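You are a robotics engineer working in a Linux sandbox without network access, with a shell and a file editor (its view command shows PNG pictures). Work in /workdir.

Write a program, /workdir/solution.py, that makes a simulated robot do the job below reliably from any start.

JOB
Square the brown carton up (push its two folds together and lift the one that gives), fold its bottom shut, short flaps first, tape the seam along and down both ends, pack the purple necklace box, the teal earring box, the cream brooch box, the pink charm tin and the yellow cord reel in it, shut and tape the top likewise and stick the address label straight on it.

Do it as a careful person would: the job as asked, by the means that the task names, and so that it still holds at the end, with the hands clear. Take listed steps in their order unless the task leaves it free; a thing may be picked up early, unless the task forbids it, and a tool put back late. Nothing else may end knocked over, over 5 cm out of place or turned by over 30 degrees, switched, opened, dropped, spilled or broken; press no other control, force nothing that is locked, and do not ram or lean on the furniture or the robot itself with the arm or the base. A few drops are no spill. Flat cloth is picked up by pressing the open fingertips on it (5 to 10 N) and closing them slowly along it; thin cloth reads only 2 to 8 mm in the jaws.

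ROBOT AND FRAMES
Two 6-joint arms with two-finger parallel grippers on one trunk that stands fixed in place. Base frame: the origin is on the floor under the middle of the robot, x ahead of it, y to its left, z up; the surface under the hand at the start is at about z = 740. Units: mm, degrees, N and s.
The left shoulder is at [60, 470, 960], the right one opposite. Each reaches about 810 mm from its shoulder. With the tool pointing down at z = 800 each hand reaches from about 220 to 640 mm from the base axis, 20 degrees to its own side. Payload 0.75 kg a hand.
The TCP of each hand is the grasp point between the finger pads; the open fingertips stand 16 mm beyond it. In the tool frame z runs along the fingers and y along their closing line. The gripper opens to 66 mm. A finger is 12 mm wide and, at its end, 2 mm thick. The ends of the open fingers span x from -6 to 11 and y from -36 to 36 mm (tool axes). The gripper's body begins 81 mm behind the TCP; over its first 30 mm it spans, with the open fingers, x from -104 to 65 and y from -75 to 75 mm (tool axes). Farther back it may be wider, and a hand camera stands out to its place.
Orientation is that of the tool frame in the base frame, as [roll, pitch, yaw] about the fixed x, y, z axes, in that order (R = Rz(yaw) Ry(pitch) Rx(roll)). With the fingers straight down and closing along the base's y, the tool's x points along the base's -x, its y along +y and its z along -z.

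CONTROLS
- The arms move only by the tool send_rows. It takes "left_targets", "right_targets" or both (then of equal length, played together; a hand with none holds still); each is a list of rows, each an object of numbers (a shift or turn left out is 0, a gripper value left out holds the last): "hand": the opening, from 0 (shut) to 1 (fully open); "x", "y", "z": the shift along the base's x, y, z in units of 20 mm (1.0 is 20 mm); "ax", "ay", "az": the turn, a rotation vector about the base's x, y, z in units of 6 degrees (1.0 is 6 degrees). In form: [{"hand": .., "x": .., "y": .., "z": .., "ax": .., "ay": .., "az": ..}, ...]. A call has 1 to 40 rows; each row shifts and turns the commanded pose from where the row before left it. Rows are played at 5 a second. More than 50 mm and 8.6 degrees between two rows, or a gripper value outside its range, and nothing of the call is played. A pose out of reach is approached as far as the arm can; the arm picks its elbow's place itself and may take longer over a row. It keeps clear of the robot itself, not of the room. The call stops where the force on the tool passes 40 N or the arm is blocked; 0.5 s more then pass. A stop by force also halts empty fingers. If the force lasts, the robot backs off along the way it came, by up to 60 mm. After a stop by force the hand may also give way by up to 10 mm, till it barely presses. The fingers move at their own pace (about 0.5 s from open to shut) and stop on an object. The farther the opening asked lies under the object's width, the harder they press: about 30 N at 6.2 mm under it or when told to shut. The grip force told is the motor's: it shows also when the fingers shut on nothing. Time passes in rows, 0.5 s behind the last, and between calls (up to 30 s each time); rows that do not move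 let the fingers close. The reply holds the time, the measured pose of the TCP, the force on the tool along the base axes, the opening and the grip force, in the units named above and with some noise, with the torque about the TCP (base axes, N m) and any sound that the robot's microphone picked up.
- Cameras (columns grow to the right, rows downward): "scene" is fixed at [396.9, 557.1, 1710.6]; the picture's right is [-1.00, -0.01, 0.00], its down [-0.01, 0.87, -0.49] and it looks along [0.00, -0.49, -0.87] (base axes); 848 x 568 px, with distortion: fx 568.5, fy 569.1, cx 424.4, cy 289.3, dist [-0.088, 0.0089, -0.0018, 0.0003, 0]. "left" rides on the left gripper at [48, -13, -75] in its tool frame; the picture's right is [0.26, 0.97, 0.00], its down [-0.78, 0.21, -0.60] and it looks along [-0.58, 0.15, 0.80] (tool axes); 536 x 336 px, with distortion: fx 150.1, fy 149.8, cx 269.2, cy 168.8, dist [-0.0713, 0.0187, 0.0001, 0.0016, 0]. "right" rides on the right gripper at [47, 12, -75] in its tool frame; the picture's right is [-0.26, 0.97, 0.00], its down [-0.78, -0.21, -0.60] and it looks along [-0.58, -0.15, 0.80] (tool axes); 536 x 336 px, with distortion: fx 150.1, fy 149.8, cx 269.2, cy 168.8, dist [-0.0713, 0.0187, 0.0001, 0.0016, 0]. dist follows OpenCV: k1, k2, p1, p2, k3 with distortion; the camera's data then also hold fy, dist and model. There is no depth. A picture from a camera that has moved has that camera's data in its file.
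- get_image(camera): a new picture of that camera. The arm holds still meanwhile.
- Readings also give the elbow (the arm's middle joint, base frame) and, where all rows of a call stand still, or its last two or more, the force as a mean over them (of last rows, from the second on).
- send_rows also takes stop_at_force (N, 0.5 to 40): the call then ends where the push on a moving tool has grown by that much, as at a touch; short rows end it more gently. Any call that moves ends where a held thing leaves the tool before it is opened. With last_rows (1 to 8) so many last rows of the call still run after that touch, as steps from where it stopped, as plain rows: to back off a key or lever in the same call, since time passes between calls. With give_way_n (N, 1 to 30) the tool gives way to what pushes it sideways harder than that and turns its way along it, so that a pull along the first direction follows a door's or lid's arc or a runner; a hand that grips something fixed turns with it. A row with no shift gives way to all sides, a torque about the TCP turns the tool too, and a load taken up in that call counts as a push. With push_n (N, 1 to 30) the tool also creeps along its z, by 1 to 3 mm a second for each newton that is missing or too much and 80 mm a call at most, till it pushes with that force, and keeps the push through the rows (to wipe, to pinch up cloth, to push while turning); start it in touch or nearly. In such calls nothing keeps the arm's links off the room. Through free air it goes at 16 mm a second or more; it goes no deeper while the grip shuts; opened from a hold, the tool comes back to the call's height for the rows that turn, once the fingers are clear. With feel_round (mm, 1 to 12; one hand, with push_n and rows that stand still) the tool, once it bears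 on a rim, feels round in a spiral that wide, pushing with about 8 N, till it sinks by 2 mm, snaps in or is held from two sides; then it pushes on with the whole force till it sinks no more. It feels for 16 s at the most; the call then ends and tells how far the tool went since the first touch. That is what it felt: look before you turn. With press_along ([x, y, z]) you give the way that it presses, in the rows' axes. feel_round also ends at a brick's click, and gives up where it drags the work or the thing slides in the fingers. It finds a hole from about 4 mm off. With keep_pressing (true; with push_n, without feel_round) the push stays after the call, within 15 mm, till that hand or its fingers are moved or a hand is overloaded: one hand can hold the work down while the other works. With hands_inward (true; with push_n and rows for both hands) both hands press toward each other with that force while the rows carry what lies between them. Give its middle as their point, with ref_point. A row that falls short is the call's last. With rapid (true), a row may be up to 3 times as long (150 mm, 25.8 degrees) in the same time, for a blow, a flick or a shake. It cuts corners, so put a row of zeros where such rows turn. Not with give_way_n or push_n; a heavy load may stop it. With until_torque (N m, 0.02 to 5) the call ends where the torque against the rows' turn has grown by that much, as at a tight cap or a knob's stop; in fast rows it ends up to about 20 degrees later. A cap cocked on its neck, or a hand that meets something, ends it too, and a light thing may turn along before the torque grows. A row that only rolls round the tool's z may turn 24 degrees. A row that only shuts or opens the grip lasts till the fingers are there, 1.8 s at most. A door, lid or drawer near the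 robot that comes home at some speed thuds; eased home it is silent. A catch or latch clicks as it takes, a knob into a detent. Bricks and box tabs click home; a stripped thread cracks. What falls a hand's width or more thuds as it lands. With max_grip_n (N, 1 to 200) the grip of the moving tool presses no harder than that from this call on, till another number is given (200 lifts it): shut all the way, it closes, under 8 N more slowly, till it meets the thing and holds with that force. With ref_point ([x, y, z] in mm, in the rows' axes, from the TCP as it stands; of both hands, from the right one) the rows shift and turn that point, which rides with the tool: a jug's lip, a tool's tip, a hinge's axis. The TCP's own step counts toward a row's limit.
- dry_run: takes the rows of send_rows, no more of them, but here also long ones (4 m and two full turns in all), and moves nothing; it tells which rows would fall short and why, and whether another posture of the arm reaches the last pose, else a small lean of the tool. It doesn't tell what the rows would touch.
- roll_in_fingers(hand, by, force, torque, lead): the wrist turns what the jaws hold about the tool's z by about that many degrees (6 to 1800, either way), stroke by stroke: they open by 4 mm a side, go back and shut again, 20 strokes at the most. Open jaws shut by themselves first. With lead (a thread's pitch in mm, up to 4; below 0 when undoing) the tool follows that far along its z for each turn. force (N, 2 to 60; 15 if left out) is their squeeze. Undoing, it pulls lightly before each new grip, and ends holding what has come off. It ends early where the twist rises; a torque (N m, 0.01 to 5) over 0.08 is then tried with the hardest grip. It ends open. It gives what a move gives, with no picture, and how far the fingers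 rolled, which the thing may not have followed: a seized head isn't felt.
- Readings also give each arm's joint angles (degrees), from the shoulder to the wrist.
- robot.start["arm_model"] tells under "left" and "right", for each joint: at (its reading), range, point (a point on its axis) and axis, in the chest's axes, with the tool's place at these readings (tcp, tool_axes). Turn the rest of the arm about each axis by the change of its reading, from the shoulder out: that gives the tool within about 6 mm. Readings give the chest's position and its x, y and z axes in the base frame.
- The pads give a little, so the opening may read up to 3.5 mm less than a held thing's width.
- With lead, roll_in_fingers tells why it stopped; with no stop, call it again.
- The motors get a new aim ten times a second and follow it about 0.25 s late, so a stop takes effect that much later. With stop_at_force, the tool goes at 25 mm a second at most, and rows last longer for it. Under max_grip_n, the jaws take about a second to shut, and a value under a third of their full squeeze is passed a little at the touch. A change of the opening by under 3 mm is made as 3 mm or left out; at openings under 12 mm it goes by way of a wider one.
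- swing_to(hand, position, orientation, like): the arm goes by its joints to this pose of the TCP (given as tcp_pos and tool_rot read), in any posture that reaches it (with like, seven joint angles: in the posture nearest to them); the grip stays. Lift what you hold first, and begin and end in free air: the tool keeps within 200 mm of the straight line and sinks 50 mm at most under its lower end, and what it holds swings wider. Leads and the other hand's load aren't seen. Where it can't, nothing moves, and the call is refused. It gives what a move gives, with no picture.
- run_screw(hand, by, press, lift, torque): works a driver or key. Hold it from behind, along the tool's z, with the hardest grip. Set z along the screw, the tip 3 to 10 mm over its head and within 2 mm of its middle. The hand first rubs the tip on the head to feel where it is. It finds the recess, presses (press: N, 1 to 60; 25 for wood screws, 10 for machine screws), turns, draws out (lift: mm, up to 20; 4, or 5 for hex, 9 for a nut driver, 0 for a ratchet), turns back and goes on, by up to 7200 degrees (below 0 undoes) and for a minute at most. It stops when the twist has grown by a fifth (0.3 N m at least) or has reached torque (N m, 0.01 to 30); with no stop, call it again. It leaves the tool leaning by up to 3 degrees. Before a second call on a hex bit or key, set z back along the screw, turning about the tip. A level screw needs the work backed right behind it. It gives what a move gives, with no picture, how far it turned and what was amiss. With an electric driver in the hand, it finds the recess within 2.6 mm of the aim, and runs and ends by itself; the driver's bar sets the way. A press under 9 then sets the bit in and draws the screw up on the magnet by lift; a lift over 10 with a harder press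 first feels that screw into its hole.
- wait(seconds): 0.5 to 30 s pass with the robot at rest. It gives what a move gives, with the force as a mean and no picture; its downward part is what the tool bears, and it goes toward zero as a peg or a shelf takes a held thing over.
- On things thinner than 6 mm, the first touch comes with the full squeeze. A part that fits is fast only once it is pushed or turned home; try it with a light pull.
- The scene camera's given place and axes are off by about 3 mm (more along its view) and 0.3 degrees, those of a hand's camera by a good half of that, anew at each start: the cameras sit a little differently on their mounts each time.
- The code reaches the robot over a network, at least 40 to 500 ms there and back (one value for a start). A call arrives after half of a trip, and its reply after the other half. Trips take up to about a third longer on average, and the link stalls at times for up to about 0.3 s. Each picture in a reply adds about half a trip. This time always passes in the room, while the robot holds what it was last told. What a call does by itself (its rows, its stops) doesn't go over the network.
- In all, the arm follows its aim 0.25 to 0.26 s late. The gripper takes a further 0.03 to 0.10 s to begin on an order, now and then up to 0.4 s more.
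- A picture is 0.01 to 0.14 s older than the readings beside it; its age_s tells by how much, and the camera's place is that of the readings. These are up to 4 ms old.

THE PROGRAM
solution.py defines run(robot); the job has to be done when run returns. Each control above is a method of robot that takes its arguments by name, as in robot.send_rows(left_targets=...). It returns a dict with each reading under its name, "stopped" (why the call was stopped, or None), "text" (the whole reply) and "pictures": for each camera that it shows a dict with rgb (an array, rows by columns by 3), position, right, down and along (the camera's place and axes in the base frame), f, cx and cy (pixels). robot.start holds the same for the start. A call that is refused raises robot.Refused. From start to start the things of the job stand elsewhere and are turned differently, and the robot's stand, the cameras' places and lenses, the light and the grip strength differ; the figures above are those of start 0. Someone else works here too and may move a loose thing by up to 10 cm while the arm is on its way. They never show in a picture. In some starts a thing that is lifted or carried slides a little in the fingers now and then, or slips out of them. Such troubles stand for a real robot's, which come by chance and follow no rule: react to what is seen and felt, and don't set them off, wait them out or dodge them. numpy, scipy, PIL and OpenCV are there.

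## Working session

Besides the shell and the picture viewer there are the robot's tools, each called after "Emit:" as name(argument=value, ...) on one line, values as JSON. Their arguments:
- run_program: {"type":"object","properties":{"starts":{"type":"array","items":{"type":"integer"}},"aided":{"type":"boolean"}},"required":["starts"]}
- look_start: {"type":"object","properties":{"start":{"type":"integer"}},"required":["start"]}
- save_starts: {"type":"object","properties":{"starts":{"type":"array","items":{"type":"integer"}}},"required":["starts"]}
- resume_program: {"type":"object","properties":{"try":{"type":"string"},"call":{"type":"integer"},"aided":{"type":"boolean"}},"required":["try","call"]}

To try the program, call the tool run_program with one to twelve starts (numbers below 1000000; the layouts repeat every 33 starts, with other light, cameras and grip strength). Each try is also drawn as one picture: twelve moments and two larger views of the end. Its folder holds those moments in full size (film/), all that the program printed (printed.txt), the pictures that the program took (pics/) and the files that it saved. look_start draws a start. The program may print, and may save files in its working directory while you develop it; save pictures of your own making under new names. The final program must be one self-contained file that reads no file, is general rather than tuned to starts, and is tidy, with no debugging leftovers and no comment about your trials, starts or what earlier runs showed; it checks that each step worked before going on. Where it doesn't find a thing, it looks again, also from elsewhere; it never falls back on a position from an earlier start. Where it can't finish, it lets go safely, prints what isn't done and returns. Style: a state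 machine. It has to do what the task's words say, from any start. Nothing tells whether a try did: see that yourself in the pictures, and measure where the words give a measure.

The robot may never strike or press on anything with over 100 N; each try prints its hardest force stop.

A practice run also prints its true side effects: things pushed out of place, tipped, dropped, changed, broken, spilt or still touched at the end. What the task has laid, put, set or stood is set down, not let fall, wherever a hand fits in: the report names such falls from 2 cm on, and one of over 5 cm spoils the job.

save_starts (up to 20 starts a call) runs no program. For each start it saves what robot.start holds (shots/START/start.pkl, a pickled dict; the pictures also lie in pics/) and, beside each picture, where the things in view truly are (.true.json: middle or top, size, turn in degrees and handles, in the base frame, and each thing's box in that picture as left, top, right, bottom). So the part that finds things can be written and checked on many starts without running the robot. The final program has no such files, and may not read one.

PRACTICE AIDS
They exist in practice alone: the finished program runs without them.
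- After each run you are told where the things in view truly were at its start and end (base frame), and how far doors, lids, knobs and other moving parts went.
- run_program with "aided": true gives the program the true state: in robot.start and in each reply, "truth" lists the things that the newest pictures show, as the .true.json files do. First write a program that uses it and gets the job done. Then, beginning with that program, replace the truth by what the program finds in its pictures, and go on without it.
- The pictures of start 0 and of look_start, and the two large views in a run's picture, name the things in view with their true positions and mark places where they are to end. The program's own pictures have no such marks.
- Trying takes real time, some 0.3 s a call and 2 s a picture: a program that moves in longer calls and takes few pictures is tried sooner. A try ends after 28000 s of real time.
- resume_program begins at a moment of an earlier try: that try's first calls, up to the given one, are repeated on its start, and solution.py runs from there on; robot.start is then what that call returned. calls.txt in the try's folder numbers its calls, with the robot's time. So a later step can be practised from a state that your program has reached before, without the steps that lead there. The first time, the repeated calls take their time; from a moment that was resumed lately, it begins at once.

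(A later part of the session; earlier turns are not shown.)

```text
truly, at the start (base frame, mm): brown carton middle [484.0, 89.0, 742.0], turned -87.0 degrees; purple necklace box middle [355.0, 327.0, 765.0], turned 92.0 degrees; brown carton inside top [440.0, 87.0, 818.0], turned -87.0 degrees; teal earring box middle [459.0, 288.0, 767.0], turned 92.0 degrees; cream brooch box middle [451.0, 381.0, 766.0], turned 92.0 degrees; pink charm tin middle [558.0, 296.0, 768.0], turned 95.0 degrees; yellow cord reel middle [551.0, 390.0, 769.0], turned 95.0 degrees; address label middle [405.0, -452.0, 815.0], turned -93.0 degrees; grey project board middle [460.0, 336.0, 745.0], turned 95.0 degrees; brown carton back bottom flap middle [402.0, -65.0, 751.0], turned to 0.0 degrees (shut 90.0, open 0.0); brown carton front bottom flap middle [396.0, 85.0, 742.0], turned to 0.0 degrees (shut 90.0, open 0.0); brown carton left bottom flap middle [398.0, 120.0, 748.0], turned to 0.0 degrees (shut 90.0, open 0.0); brown carton back wall middle [491.0, -61.0, 751.0], turned to 178.0 degrees (shut 90.0, open 0.0); brown carton left wall middle [483.0, 124.0, 748.0], turned to 2.0 degrees (shut 90.0, open 0.0); brown carton left top flap middle [568.0, 127.0, 748.0], turned to 0.0 degrees (shut 90.0, open 0.0); brown carton back top flap middle [580.0, -57.0, 751.0], turned to 0.0 degrees (shut 90.0, open 0.0)
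truly, at the end (base frame, mm): brown carton middle [324.0, -116.0, 792.0], turned 143.0 degrees; address label middle [389.0, -33.0, 845.0], turned 54.0 degrees; brown carton front top flap middle [347.0, -85.0, 843.0], turned to 90.2 degrees (shut 90.0, open 0.0); brown carton left top flap middle [426.0, -98.0, 836.0], turned to 94.6 degrees (shut 90.0, open 0.0); brown carton back top flap middle [388.0, -19.0, 843.0], turned to 90.5 degrees (shut 90.0, open 0.0); brown carton right top flap middle [309.0, -7.0, 835.0], turned to 95.9 degrees (shut 90.0, open 0.0); red tape gun middle [460.0, -294.0, 769.0], turned -6.0 degrees; brown carton right wall middle [278.0, 15.0, 792.0], turned to 87.5 degrees (shut 90.0, open 0.0); grey project board middle [460.0, 336.0, 745.0], turned 95.0 degrees; brown carton back wall middle [411.0, 11.0, 792.0], turned to 92.5 degrees (shut 90.0, open 0.0); label feeder middle [431.0, -453.0, 777.0], turned -93.0 degrees
truly, parts that move: brown carton back bottom flap turns from 90 (shut) to 0 (open) degrees: 0 at the start, -1.5 to 90.5 on the way, 90.1 at the end; brown carton front bottom flap turns from 90 (shut) to 0 (open) degrees: 0 at the start, -1.7 to 90.5 on the way, 90 at the end; brown carton left bottom flap turns from 90 (shut) to 0 (open) degrees: 0 at the start, -1.2 to 160.8 on the way, 89.7 at the end; brown carton back wall turns from 90 (shut) to 0 (open) degrees: 178 at the start, 45 to 178 on the way, 92.5 at the end; brown carton left wall turns from 90 (shut) to 0 (open) degrees: 2 at the start, 2 to 135 on the way, 87.5 at the end; brown carton left top flap turns from 90 (shut) to 0 (open) degrees: 0 at the start, 0 to 158.5 on the way, 94.6 at the end; brown carton back top flap turns from 90 (shut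) to 0 (open) degrees: 0 at the start, -117.6 to 90.5 on the way, 90.5 at the end; brown carton front top flap turns from 90 (shut) to 0 (open) degrees: 0 at the start, -113.5 to 90.4 on the way, 90.2 at the end
None [-1, 1] 5 True

start 35: the program ran to its end; ended at 546 s after 306 calls; force stops 0; side effects: none; picture: runs/108_start35/film.png
truly, at the start (base frame, mm): brown carton middle [468.0, 55.0, 742.0], turned -91.0 degrees; purple necklace box middle [375.0, 451.0, 765.0], turned 1.0 degrees; brown carton inside top [423.0, 56.0, 818.0], turned -91.0 degrees; teal earring box middle [335.0, 348.0, 767.0], turned 1.0 degrees; cream brooch box middle [429.0, 355.0, 766.0], turned 1.0 degrees; pink charm tin middle [342.0, 248.0, 768.0], turned 4.0 degrees; yellow cord reel middle [436.0, 255.0, 769.0], turned 4.0 degrees; address label middle [331.0, -503.0, 815.0], turned -92.0 degrees; grey project board middle [383.0, 347.0, 745.0], turned 4.0 degrees; brown carton back bottom flap middle [375.0, -92.0, 751.0], turned to 0.0 degrees (shut 90.0, open 0.0); brown carton front bottom flap middle [379.0, 58.0, 742.0], turned to 0.0 degrees (shut 90.0, open 0.0); brown carton left bottom flap middle [384.0, 93.0, 748.0], turned to 0.0 degrees (shut 90.0, open 0.0); brown carton back wall middle [464.0, -95.0, 751.0], turned to 178.0 degrees (shut 90.0, open 0.0); brown carton left wall middle [469.0, 90.0, 748.0], turned to 2.0 degrees (shut 90.0, open 0.0); brown carton back top flap middle [553.0, -97.0, 751.0], turned to 0.0 degrees (shut 90.0, open 0.0); brown carton front top flap middle [557.0, 53.0, 742.0], turned to 0.0 degrees (shut 90.0, open 0.0)
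truly, at the end (base frame, mm): brown carton middle [319.0, -124.0, 866.0], turned -39.0 degrees; purple necklace box middle [375.0, 451.0, 765.0], turned 1.0 degrees; teal earring box middle [335.0, 348.0, 767.0], turned 1.0 degrees; cream brooch box middle [429.0, 355.0, 766.0], turned 1.0 degrees; pink charm tin middle [342.0, 248.0, 768.0], turned 4.0 degrees; yellow cord reel middle [436.0, 255.0, 769.0], turned 4.0 degrees; address label middle [331.0, -503.0, 815.0], turned -92.0 degrees; brown carton front bottom flap middle [337.0, -101.0, 942.0], turned to 49.5 degrees (shut 90.0, open 0.0); brown carton right bottom flap middle [428.0, -112.0, 909.0], turned to 95.7 degrees (shut 90.0, open 0.0); brown carton back bottom flap middle [402.0, -32.0, 942.0], turned to 50.2 degrees (shut 90.0, open 0.0); brown carton left bottom flap middle [311.0, -21.0, 909.0], turned to 96.2 degrees (shut 90.0, open 0.0); brown carton right wall middle [456.0, -137.0, 866.0], turned to 87.4 degrees (shut 90.0, open 0.0); brown carton left wall middle [283.0, 4.0, 866.0], turned to 87.4 degrees (shut 90.0, open 0.0); brown carton front top flap middle [319.0, -123.0, 778.0], turned to 2.0 degrees (shut 90.0, open 0.0); brown carton back wall middle [421.0, -9.0, 866.0], turned to 92.6 degrees (shut 90.0, open 0.0); red tape gun middle [451.0, -307.0, 769.0], turned 4.0 degrees
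truly, parts that move: brown carton back bottom flap turns from 90 (shut) to 0 (open) degrees: 0 at the start, -2 to 90.5 on the way, 50.2 at the end; brown carton front bottom flap turns from 90 (shut) to 0 (open) degrees: 0 at the start, -2.5 to 89.5 on the way, 49.5 at the end; brown carton left bottom flap turns from 90 (shut) to 0 (open) degrees: 0 at the start, 0 to 161 on the way, 96.2 at the end; brown carton back wall turns from 90 (shut) to 0 (open) degrees: 178 at the start, 45 to 178 on the way, 92.6 at the end; brown carton left wall turns from 90 (shut) to 0 (open) degrees: 2 at the start, 2 to 135 on the way, 87.4 at the end; brown carton back top flap turns from 90 (shut) to 0 (open) degrees: 0 at the start, 0 to 4.1 on the way, 1.1 at the end; brown carton front top flap turns from 90 (shut) to 0 (open) degrees: 0 at the start, 0 to 7 on the way, 2 at the end; brown carton left top flap turns from 90 (shut) to 0 (open) degrees: 0 at the start, -0.1 to 0 on the way, -0.1 at the end
None [] 0 False

start 36: the program ran to its end; ended at 1666 s after 833 calls; force stops 0; side effects: none; picture: runs/108_start36/film.png
truly, at the start (base frame, mm): brown carton middle [419.0, 63.0, 742.0], turned -73.0 degrees; purple necklace box middle [416.0, 331.0, 765.0], turned 111.0 degrees; brown carton inside top [377.0, 50.0, 818.0], turned -73.0 degrees; teal earring box middle [527.0, 328.0, 767.0], turned 111.0 degrees; cream brooch box middle [489.0, 414.0, 766.0], turned 111.0 degrees; pink charm tin middle [619.0, 368.0, 768.0], turned 114.0 degrees; yellow cord reel middle [581.0, 454.0, 769.0], turned 114.0 degrees; address label middle [367.0, -423.0, 815.0], turned -120.0 degrees; brown carton front bottom flap middle [334.0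, 38.0, 742.0], turned to 0.0 degrees (shut 90.0, open 0.0); brown carton left bottom flap middle [328.0, 73.0, 748.0], turned to 0.0 degrees (shut 90.0, open 0.0); brown carton back bottom flap middle [377.0, -106.0, 751.0], turned to 0.0 degrees (shut 90.0, open 0.0); grey project board middle [512.0, 374.0, 745.0], turned 114.0 degrees; brown carton left wall middle [409.0, 97.0, 748.0], turned to 2.0 degrees (shut 90.0, open 0.0); brown carton back wall middle [462.0, -80.0, 751.0], turned to 178.0 degrees (shut 90.0, open 0.0); brown carton left top flap middle [491.0, 121.0, 748.0], turned to 0.0 degrees (shut 90.0, open 0.0); brown carton front top flap middle [505.0, 89.0, 742.0], turned to 0.0 degrees (shut 90.0, open 0.0)
truly, at the end (base frame, mm): brown carton middle [323.0, -115.0, 792.0], turned 143.0 degrees; address label middle [385.0, -33.0, 845.0], turned 54.0 degrees; brown carton front top flap middle [345.0, -85.0, 843.0], turned to 90.2 degrees (shut 90.0, open 0.0); brown carton left top flap middle [424.0, -97.0, 836.0], turned to 94.2 degrees (shut 90.0, open 0.0); brown carton back top flap middle [386.0, -19.0, 843.0], turned to 90.4 degrees (shut 90.0, open 0.0); brown carton right top flap middle [308.0, -6.0, 837.0], turned to 93.8 degrees (shut 90.0, open 0.0); brown carton left wall middle [456.0, -118.0, 792.0], turned to 87.4 degrees (shut 90.0, open 0.0); label feeder middle [390.0, -436.0, 777.0], turned -120.0 degrees; red tape gun middle [480.0, -246.0, 769.0], turned 0.0 degrees; brown carton right wall middle [276.0, 15.0, 792.0], turned to 87.4 degrees (shut 90.0, open 0.0); brown carton back wall middle [409.0, 12.0, 792.0], turned to 92.6 degrees (shut 90.0, open 0.0); grey project board middle [513.0, 373.0, 745.0], turned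 114.0 degrees
truly, parts that move: brown carton front bottom flap turns from 90 (shut) to 0 (open) degrees: 0 at the start, -1.7 to 90.4 on the way, 90 at the end; brown carton left bottom flap turns from 90 (shut) to 0 (open) degrees: 0 at the start, -1.3 to 159.9 on the way, 89.7 at the end; brown carton back bottom flap turns from 90 (shut) to 0 (open) degrees: 0 at the start, -1.4 to 90.5 on the way, 90.3 at the end; brown carton left wall turns from 90 (shut) to 0 (open) degrees: 2 at the start, 2 to 135 on the way, 87.4 at the end; brown carton back wall turns from 90 (shut) to 0 (open) degrees: 178 at the start, 45 to 178 on the way, 92.6 at the end; brown carton left top flap turns from 90 (shut) to 0 (open) degrees: 0 at the start, 0 to 157.7 on the way, 94.2 at the end; brown carton front top flap turns from 90 (shut) to 0 (open) degrees: 0 at the start, -116.4 to 90.4 on the way, 90.2 at the end; brown carton back top flap turns from 90 (shut) to 0 (open) degrees: 0 at the start, -116.5 to 90.4 on the way, 90.4 at the end
None [-1, 1] 5 True

start 37: the program ran to its end; ended at 1921 s after 893 calls; force stops 0; side effects: none; picture: runs/108_start37/film.png
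truly, at the start (base frame, mm): brown carton middle [480.0, -10.0, 742.0], turned -90.0 degrees; purple necklace box middle [348.0, 214.0, 765.0], turned 88.0 degrees; brown carton inside top [435.0, -10.0, 818.0], turned -90.0 degrees; teal earring box middle [449.0, 167.0, 767.0], turned 88.0 degrees; cream brooch box middle [447.0, 261.0, 766.0], turned 88.0 degrees; pink charm tin middle [549.0, 168.0, 768.0], turned 91.0 degrees; yellow cord reel middle [547.0, 262.0, 769.0], turned 91.0 degrees; address label middle [404.0, -510.0, 815.0], turned -90.0 degrees; brown carton left bottom flap middle [395.0, 25.0, 748.0], turned to 0.0 degrees (shut 90.0, open 0.0); grey project board middle [453.0, 215.0, 745.0], turned 91.0 degrees; brown carton back bottom flap middle [391.0, -160.0, 751.0], turned to 0.0 degrees (shut 90.0, open 0.0); brown carton front bottom flap middle [391.0, -10.0, 742.0], turned to 0.0 degrees (shut 90.0, open 0.0); brown carton left wall middle [480.0, 25.0, 748.0], turned to 2.0 degrees (shut 90.0, open 0.0); brown carton back wall middle [480.0, -160.0, 751.0], turned to 178.0 degrees (shut 90.0, open 0.0); brown carton left top flap middle [565.0, 25.0, 748.0], turned to 0.0 degrees (shut 90.0, open 0.0); brown carton front top flap middle [569.0, -10.0, 742.0], turned to 0.0 degrees (shut 90.0, open 0.0)
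truly, at the end (base frame, mm): brown carton middle [326.0, -115.0, 792.0], turned 143.0 degrees; address label middle [388.0, -34.0, 845.0], turned 54.0 degrees; brown carton front top flap middle [349.0, -84.0, 843.0], turned to 90.2 degrees (shut 90.0, open 0.0); brown carton left top flap middle [427.0, -97.0, 836.0], turned to 94.5 degrees (shut 90.0, open 0.0); brown carton back top flap middle [390.0, -18.0, 843.0], turned to 90.4 degrees (shut 90.0, open 0.0); brown carton right top flap middle [311.0, -6.0, 836.0], turned to 95.0 degrees (shut 90.0, open 0.0); grey project board middle [453.0, 215.0, 745.0], turned 91.0 degrees; brown carton right wall middle [279.0, 16.0, 792.0], turned to 87.5 degrees (shut 90.0, open 0.0); brown carton back wall middle [412.0, 12.0, 792.0], turned to 92.5 degrees (shut 90.0, open 0.0); red tape gun middle [514.0, -345.0, 769.0], turned -1.0 degrees; label feeder middle [430.0, -510.0, 777.0], turned -90.0 degrees
truly, parts that move: brown carton left bottom flap turns from 90 (shut) to 0 (open) degrees: 0 at the start, -0.5 to 157.7 on the way, 89.7 at the end; brown carton back bottom flap turns from 90 (shut) to 0 (open) degrees: 0 at the start, -0.6 to 90.5 on the way, 90 at the end; brown carton front bottom flap turns from 90 (shut) to 0 (open) degrees: 0 at the start, 0 to 90.4 on the way, 90 at the end; brown carton left wall turns from 90 (shut) to 0 (open) degrees: 2 at the start, 2 to 135 on the way, 87.5 at the end; brown carton back wall turns from 90 (shut) to 0 (open) degrees: 178 at the start, 45 to 178 on the way, 92.5 at the end; brown carton left top flap turns from 90 (shut) to 0 (open) degrees: 0 at the start, 0 to 158.2 on the way, 94.5 at the end; brown carton front top flap turns from 90 (shut)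 to 0 (open) degrees: 0 at the start, -114 to 90.4 on the way, 90.2 at the end; brown carton back top flap turns from 90 (shut) to 0 (open) degrees: 0 at the start, -117.2 to 90.4 on the way, 90.4 at the end
None [-1, 1] 5 True

start 38: the program ran to its end; ended at 1664 s after 818 calls; force stops 0; side effects: none; picture: runs/108_start38/film.png
truly, at the start (base frame, mm): brown carton middle [493.0, 100.0, 742.0], turned -93.0 degrees; purple necklace box middle [685.0, 334.0, 765.0], turned -109.0 degrees; brown carton inside top [448.0, 103.0, 818.0], turned -93.0 degrees; teal earring box middle [603.0, 408.0, 767.0], turned -110.0 degrees; cream brooch box middle [576.0, 318.0, 766.0], turned -109.0 degrees; pink charm tin middle [507.0, 437.0, 768.0], turned -107.0 degrees; yellow cord reel middle [480.0, 347.0, 769.0], turned -107.0 degrees; address label middle [342.0, -514.0, 815.0], turned -65.0 degrees; brown carton left bottom flap middle [410.0, 140.0, 748.0], turned to 0.0 degrees (shut 90.0, open 0.0); brown carton back bottom flap middle [396.0, -44.0, 751.0], turned to 0.0 degrees (shut 90.0, open 0.0); brown carton front bottom flap middle [404.0, 105.0, 742.0], turned to 0.0 degrees (shut 90.0, open 0.0); brown carton left wall middle [495.0, 136.0, 748.0], turned to 2.0 degrees (shut 90.0, open 0.0); grey project board middle [584.0, 364.0, 745.0], turned -107.0 degrees; brown carton back wall middle [485.0, -49.0, 751.0], turned to 178.0 degrees (shut 90.0, open 0.0); brown carton left top flap middle [579.0, 131.0, 748.0], turned to 0.0 degrees (shut 90.0, open 0.0); brown carton front top flap middle [581.0, 96.0, 742.0], turned to 0.0 degrees (shut 90.0, open 0.0)
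truly, at the end (base frame, mm): brown carton middle [330.0, -116.0, 792.0], turned 143.0 degrees; address label middle [362.0, -79.0, 845.0], turned 53.0 degrees; brown carton front top flap middle [353.0, -86.0, 843.0], turned to 90.3 degrees (shut 90.0, open 0.0); brown carton left top flap middle [432.0, -98.0, 836.0], turned to 94.5 degrees (shut 90.0, open 0.0); brown carton back top flap middle [395.0, -20.0, 843.0], turned to 90.4 degrees (shut 90.0, open 0.0); brown carton right top flap middle [316.0, -7.0, 835.0], turned to 95.7 degrees (shut 90.0, open 0.0); red tape gun middle [468.0, -302.0, 769.0], turned 9.0 degrees; brown carton right wall middle [285.0, 14.0, 792.0], turned to 87.5 degrees (shut 90.0, open 0.0); brown carton back wall middle [418.0, 10.0, 792.0], turned to 92.5 degrees (shut 90.0, open 0.0); label feeder middle [365.0, -503.0, 777.0], turned -65.0 degrees
truly, parts that move: brown carton left bottom flap turns from 90 (shut) to 0 (open) degrees: 0 at the start, 0 to 160.3 on the way, 89.7 at the end; brown carton back bottom flap turns from 90 (shut) to 0 (open) degrees: 0 at the start, -1.6 to 90.5 on the way, 90.3 at the end; brown carton front bottom flap turns from 90 (shut) to 0 (open) degrees: 0 at the start, -1.5 to 90.4 on the way, 90 at the end; brown carton left wall turns from 90 (shut) to 0 (open) degrees: 2 at the start, 2 to 135 on the way, 87.5 at the end; brown carton back wall turns from 90 (shut) to 0 (open) degrees: 178 at the start, 45 to 178 on the way, 92.5 at the end; brown carton left top flap turns from 90 (shut) to 0 (open) degrees: 0 at the start, 0 to 158.3 on the way, 94.5 at the end; brown carton front top flap turns from 90 (shut) to 0 (open) degrees: 0 at the start, -116.5 to 90.4 on the way, 90.3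 at the end; brown carton back top flap turns from 90 (shut) to 0 (open) degrees: 0 at the start, -114.7 to 90.5 on the way, 90.4 at the end
None [-1, 1] 5 True

start 39: the program ran to its end; ended at 1533 s after 776 calls; force stops 0; side effects: none; picture: runs/108_start39/film.png
truly, at the start (base frame, mm): purple necklace box middle [540.0, 352.0, 765.0], turned -87.0 degrees; brown carton inside top [420.0, 71.0, 818.0], turned -125.0 degrees; teal earring box middle [436.0, 389.0, 767.0], turned -87.0 degrees; cream brooch box middle [446.0, 296.0, 766.0], turned -87.0 degrees; pink charm tin middle [337.0, 379.0, 768.0], turned -84.0 degrees; yellow cord reel middle [346.0, 285.0, 769.0], turned -84.0 degrees; address label middle [314.0, -462.0, 815.0], turned -95.0 degrees; grey project board middle [436.0, 341.0, 745.0], turned -84.0 degrees; brown carton back bottom flap middle [298.0, -26.0, 751.0], turned to 0.0 degrees (shut 90.0, open 0.0); brown carton right bottom flap middle [281.0, -57.0, 744.0], turned to -0.0 degrees (shut 90.0, open 0.0); brown carton back wall middle [370.0, -77.0, 751.0], turned to 178.0 degrees (shut 90.0, open 0.0); brown carton left bottom flap middle [407.0, 123.0, 748.0], turned to 0.0 degrees (shut 90.0, open 0.0); brown carton front bottom flap middle [384.0, 97.0, 742.0], turned to 0.0 degrees (shut 90.0, open 0.0); brown carton back top flap middle [443.0, -128.0, 751.0], turned to 0.0 degrees (shut 90.0, open 0.0); brown carton left wall middle [477.0, 74.0, 748.0], turned to 2.0 degrees (shut 90.0, open 0.0); brown carton front top flap middle [529.0, -6.0, 742.0], turned to 0.0 degrees (shut 90.0, open 0.0)
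truly, at the end (base frame, mm): brown carton middle [326.0, -117.0, 792.0], turned 144.0 degrees; address label middle [388.0, -33.0, 845.0], turned 54.0 degrees; brown carton front top flap middle [348.0, -86.0, 843.0], turned to 90.1 degrees (shut 90.0, open 0.0); brown carton left top flap middle [427.0, -98.0, 836.0], turned to 94.1 degrees (shut 90.0, open 0.0); brown carton back top flap middle [389.0, -20.0, 843.0], turned to 90.4 degrees (shut 90.0, open 0.0); brown carton right top flap middle [310.0, -8.0, 836.0], turned to 95.3 degrees (shut 90.0, open 0.0); brown carton left wall middle [459.0, -119.0, 792.0], turned to 87.4 degrees (shut 90.0, open 0.0); red tape gun middle [459.0, -287.0, 769.0], turned -1.0 degrees; grey project board middle [436.0, 341.0, 745.0], turned -84.0 degrees; brown carton right wall middle [279.0, 14.0, 792.0], turned to 87.4 degrees (shut 90.0, open 0.0); label feeder middle [340.0, -464.0, 777.0], turned -95.0 degrees; brown carton back wall middle [411.0, 11.0, 792.0], turned to 92.6 degrees (shut 90.0, open 0.0)
truly, parts that move: brown carton back bottom flap turns from 90 (shut) to 0 (open) degrees: 0 at the start, -1.5 to 90.5 on the way, 90.3 at the end; brown carton right bottom flap turns from 90 (shut) to 0 (open) degrees: -0 at the start, -0.9 to 160.1 on the way, 89.9 at the end; brown carton back wall turns from 90 (shut) to 0 (open) degrees: 178 at the start, 45 to 178 on the way, 92.6 at the end; brown carton left bottom flap turns from 90 (shut) to 0 (open) degrees: 0 at the start, -0.9 to 159.8 on the way, 89.7 at the end; brown carton front bottom flap turns from 90 (shut) to 0 (open) degrees: 0 at the start, -1.6 to 90.4 on the way, 90 at the end; brown carton back top flap turns from 90 (shut) to 0 (open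) degrees: 0 at the start, -115.9 to 90.5 on the way, 90.4 at the end; brown carton left wall turns from 90 (shut) to 0 (open) degrees: 2 at the start, 2 to 135 on the way, 87.4 at the end; brown carton front top flap turns from 90 (shut) to 0 (open) degrees: 0 at the start, -113.6 to 90.4 on the way, 90.1 at the end
None [-1, 1] 5 True

start 40: the program ran to its end; ended at 1543 s after 800 calls; force stops 0; side effects: none; picture: runs/108_start40/film.png
truly, at the start (base frame, mm): brown carton middle [456.0, 14.0, 742.0], turned -82.0 degrees; purple necklace box middle [607.0, 267.0, 765.0], turned -132.0 degrees; brown carton inside top [412.0, 8.0, 818.0], turned -82.0 degrees; teal earring box middle [559.0, 368.0, 767.0], turned -132.0 degrees; cream brooch box middle [500.0, 295.0, 766.0], turned -132.0 degrees; pink charm tin middle [481.0, 430.0, 768.0], turned -129.0 degrees; yellow cord reel middle [422.0, 357.0, 769.0], turned -129.0 degrees; address label middle [376.0, -467.0, 815.0], turned -104.0 degrees; grey project board middle [525.0, 333.0, 745.0], turned -129.0 degrees; brown carton front bottom flap middle [368.0, 2.0, 742.0], turned to 0.0 degrees (shut 90.0, open 0.0); brown carton left bottom flap middle [368.0, 38.0, 748.0], turned to 0.0 degrees (shut 90.0, open 0.0); brown carton back bottom flap middle [389.0, -146.0, 751.0], turned to 0.0 degrees (shut 90.0, open 0.0); brown carton left wall middle [452.0, 49.0, 748.0], turned to 2.0 degrees (shut 90.0, open 0.0); brown carton back wall middle [477.0, -134.0, 751.0], turned to 178.0 degrees (shut 90.0, open 0.0); brown carton left top flap middle [536.0, 60.0, 748.0], turned to 0.0 degrees (shut 90.0, open 0.0); brown carton front top flap middle [544.0, 26.0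, 742.0], turned to 0.0 degrees (shut 90.0, open 0.0)
truly, at the end (base frame, mm): brown carton middle [335.0, -112.0, 792.0], turned 144.0 degrees; address label middle [398.0, -30.0, 845.0], turned 54.0 degrees; brown carton front top flap middle [357.0, -82.0, 843.0], turned to 90.3 degrees (shut 90.0, open 0.0); brown carton left top flap middle [436.0, -93.0, 836.0], turned to 94.6 degrees (shut 90.0, open 0.0); brown carton back top flap middle [398.0, -16.0, 843.0], turned to 90.5 degrees (shut 90.0, open 0.0); brown carton right top flap middle [319.0, -4.0, 835.0], turned to 95.7 degrees (shut 90.0, open 0.0); brown carton left wall middle [468.0, -115.0, 792.0], turned to 87.5 degrees (shut 90.0, open 0.0); red tape gun middle [430.0, -320.0, 769.0], turned -1.0 degrees; brown carton right wall middle [288.0, 18.0, 792.0], turned to 87.5 degrees (shut 90.0, open 0.0); brown carton back wall middle [421.0, 15.0, 792.0], turned to 92.5 degrees (shut 90.0, open 0.0); label feeder middle [401.0, -474.0, 777.0], turned -104.0 degrees; grey project board middle [525.0, 333.0, 745.0], turned -129.0 degrees
truly, parts that move: brown carton front bottom flap turns from 90 (shut) to 0 (open) degrees: 0 at the start, -1.5 to 90.4 on the way, 90 at the end; brown carton left bottom flap turns from 90 (shut) to 0 (open) degrees: 0 at the start, -0.9 to 160 on the way, 89.7 at the end; brown carton back bottom flap turns from 90 (shut) to 0 (open) degrees: 0 at the start, -1.6 to 90.5 on the way, 90.1 at the end; brown carton left wall turns from 90 (shut) to 0 (open) degrees: 2 at the start, 2 to 135 on the way, 87.5 at the end; brown carton back wall turns from 90 (shut) to 0 (open) degrees: 178 at the start, 45 to 178 on the way, 92.5 at the end; brown carton left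 top flap turns from 90 (shut) to 0 (open) degrees: 0 at the start, 0 to 158.5 on the way, 94.6 at the end; brown carton front top flap turns from 90 (shut) to 0 (open) degrees: 0 at the start, -115.1 to 90.4 on the way, 90.3 at the end; brown carton back top flap turns from 90 (shut) to 0 (open) degrees: 0 at the start, -116.8 to 90.5 on the way, 90.5 at the end
None [-1, 1] 5 True

start 41: the program ran to its end; ended at 1602 s after 839 calls; force stops 0; side effects: none; picture: runs/108_start41/film.png
truly, at the start (base frame, mm): brown carton middle [439.0, 102.0, 742.0], turned -79.0 degrees; purple necklace box middle [390.0, 424.0, 765.0], turned 67.0 degrees; brown carton inside top [396.0, 93.0, 818.0], turned -79.0 degrees; teal earring box middle [468.0, 345.0, 767.0], turned 67.0 degrees; cream brooch box middle [500.0, 433.0, 766.0], turned 67.0 degrees; pink charm tin middle [562.0, 311.0, 768.0], turned 70.0 degrees; yellow cord reel middle [594.0, 400.0, 769.0], turned 70.0 degrees; address label middle [447.0, -462.0, 815.0], turned -76.0 degrees; brown carton back bottom flap middle [380.0, -62.0, 751.0], turned to 0.0 degrees (shut 90.0, open 0.0); brown carton front bottom flap middle [352.0, 85.0, 742.0], turned to 0.0 degrees (shut 90.0, open 0.0); brown carton left bottom flap middle [350.0, 121.0, 748.0], turned to 0.0 degrees (shut 90.0, open 0.0); brown carton back wall middle [467.0, -46.0, 751.0], turned to 178.0 degrees (shut 90.0, open 0.0); brown carton left wall middle [433.0, 136.0, 748.0], turned to 2.0 degrees (shut 90.0, open 0.0); grey project board middle [489.0, 388.0, 745.0], turned 70.0 degrees; brown carton left top flap middle [516.0, 152.0, 748.0], turned to 0.0 degrees (shut 90.0, open 0.0); brown carton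 back top flap middle [554.0, -29.0, 751.0], turned to 0.0 degrees (shut 90.0, open 0.0)
truly, at the end (base frame, mm): brown carton middle [320.0, -116.0, 792.0], turned 144.0 degrees; address label middle [383.0, -33.0, 845.0], turned 53.0 degrees; brown carton front top flap middle [343.0, -85.0, 843.0], turned to 90.2 degrees (shut 90.0, open 0.0); brown carton left top flap middle [422.0, -97.0, 836.0], turned to 94.2 degrees (shut 90.0, open 0.0); brown carton back top flap middle [383.0, -19.0, 843.0], turned to 90.4 degrees (shut 90.0, open 0.0); brown carton right top flap middle [304.0, -7.0, 836.0], turned to 94.5 degrees (shut 90.0, open 0.0); brown carton right wall middle [273.0, 14.0, 792.0], turned to 87.5 degrees (shut 90.0, open 0.0); red tape gun middle [487.0, -297.0, 769.0], turned -2.0 degrees; brown carton back wall middle [406.0, 12.0, 792.0], turned to 92.5 degrees (shut 90.0, open 0.0); label feeder middle [472.0, -456.0, 777.0], turned -76.0 degrees; grey project board middle [489.0, 388.0, 745.0], turned 70.0 degrees
truly, parts that move: brown carton back bottom flap turns from 90 (shut) to 0 (open) degrees: 0 at the start, -0.8 to 90.6 on the way, 90.3 at the end; brown carton front bottom flap turns from 90 (shut) to 0 (open) degrees: 0 at the start, -1 to 90.4 on the way, 90 at the end; brown carton left bottom flap turns from 90 (shut) to 0 (open) degrees: 0 at the start, -0.5 to 158.4 on the way, 89.7 at the end; brown carton back wall turns from 90 (shut) to 0 (open) degrees: 178 at the start, 45 to 178 on the way, 92.5 at the end; brown carton left wall turns from 90 (shut) to 0 (open) degrees: 2 at the start, 2 to 135 on the way, 87.5 at the end; brown carton left top flap turns from 90 (shut) to 0 (open) degrees: 0 at the start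, 0 to 157.8 on the way, 94.2 at the end; brown carton back top flap turns from 90 (shut) to 0 (open) degrees: 0 at the start, -114.6 to 90.4 on the way, 90.4 at the end; brown carton front top flap turns from 90 (shut) to 0 (open) degrees: 0 at the start, -113.9 to 90.4 on the way, 90.2 at the end
None [-1, 1] 5 True

start 43: the program ran to its end; ended at 1869 s after 853 calls; force stops 1, the hardest at 40 N; side effects: none; picture: runs/108_start43/film.png
truly, at the start (base frame, mm): brown carton middle [380.0, 63.0, 742.0], turned -89.0 degrees; purple necklace box middle [567.0, 317.0, 765.0], turned -113.0 degrees; brown carton inside top [335.0, 63.0, 818.0], turned -89.0 degrees; teal earring box middle [489.0, 396.0, 767.0], turned -113.0 degrees; cream brooch box middle [457.0, 307.0, 766.0], turned -113.0 degrees; pink charm tin middle [395.0, 429.0, 768.0], turned -110.0 degrees; yellow cord reel middle [363.0, 341.0, 769.0], turned -110.0 degrees; address label middle [354.0, -460.0, 815.0], turned -90.0 degrees; brown carton back wall middle [381.0, -86.0, 751.0], turned to 178.0 degrees (shut 90.0, open 0.0); brown carton back bottom flap middle [292.0, -87.0, 751.0], turned to 0.0 degrees (shut 90.0, open 0.0); brown carton front bottom flap middle [291.0, 63.0, 742.0], turned to 0.0 degrees (shut 90.0, open 0.0); brown carton left wall middle [380.0, 99.0, 748.0], turned to 2.0 degrees (shut 90.0, open 0.0); brown carton back top flap middle [470.0, -86.0, 751.0], turned to 0.0 degrees (shut 90.0, open 0.0); brown carton left bottom flap middle [295.0, 98.0, 748.0], turned to 0.0 degrees (shut 90.0, open 0.0); brown carton front top flap middle [469.0, 64.0, 742.0], turned to 0.0 degrees (shut 90.0, open 0.0); grey project board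 middle [468.0, 352.0, 745.0], turned -110.0 degrees
truly, at the end (base frame, mm): brown carton middle [324.0, -120.0, 792.0], turned 144.0 degrees; address label middle [389.0, -38.0, 845.0], turned 55.0 degrees; brown carton front top flap middle [347.0, -89.0, 843.0], turned to 90.2 degrees (shut 90.0, open 0.0); brown carton left top flap middle [426.0, -101.0, 836.0], turned to 94.6 degrees (shut 90.0, open 0.0); brown carton back top flap middle [387.0, -23.0, 843.0], turned to 90.4 degrees (shut 90.0, open 0.0); brown carton right top flap middle [308.0, -11.0, 836.0], turned to 95.3 degrees (shut 90.0, open 0.0); brown carton left wall middle [457.0, -122.0, 792.0], turned to 87.5 degrees (shut 90.0, open 0.0); red tape gun middle [467.0, -302.0, 769.0], turned 1.0 degrees; brown carton right wall middle [277.0, 10.0, 792.0], turned to 87.5 degrees (shut 90.0, open 0.0); label feeder middle [380.0, -460.0, 777.0], turned -90.0 degrees; grey project board middle [468.0, 352.0, 745.0], turned -110.0 degrees; brown carton back wall middle [410.0, 8.0, 792.0], turned to 92.5 degrees (shut 90.0, open 0.0)
truly, parts that move: brown carton back wall turns from 90 (shut) to 0 (open) degrees: 178 at the start, 45 to 178 on the way, 92.5 at the end; brown carton back bottom flap turns from 90 (shut) to 0 (open) degrees: 0 at the start, 0 to 90.5 on the way, 90.2 at the end; brown carton front bottom flap turns from 90 (shut) to 0 (open) degrees: 0 at the start, -0.4 to 90.4 on the way, 90 at the end; brown carton left wall turns from 90 (shut) to 0 (open) degrees: 2 at the start, 2 to 135 on the way, 87.5 at the end; brown carton back top flap turns from 90 (shut) to 0 (open) degrees: 0 at the start, -116.3 to 90.5 on the way, 90.4 at the end; brown carton left bottom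 flap turns from 90 (shut) to 0 (open) degrees: 0 at the start, -0.8 to 159.5 on the way, 89.7 at the end; brown carton front top flap turns from 90 (shut) to 0 (open) degrees: 0 at the start, -117.6 to 90.4 on the way, 90.2 at the end; brown carton left top flap turns from 90 (shut) to 0 (open) degrees: 0 at the start, 0 to 158.3 on the way, 94.6 at the end
None [-1, 1] 5 True
```

```bash
cd /workdir; cp runs/108_start65/things.pkl layouts/32.pkl; ls; wc -l src/*.py
```

```text
build.py
exp
layouts
mont.py
old
pics
runs
shots
solution.py
src
start0
states
v
   238 src/arms.py
   176 src/bodies.py
    34 src/camtools.py
   177 src/dev.py
   104 src/dev0.py
   102 src/edges.py
   301 src/eyes.py
   174 src/geom.py
   995 src/job.py
    63 src/mock.py
   194 src/room.py
   167 src/sight.py
    62 src/vision0.py
   170 src/ways.py
  2957 total
```

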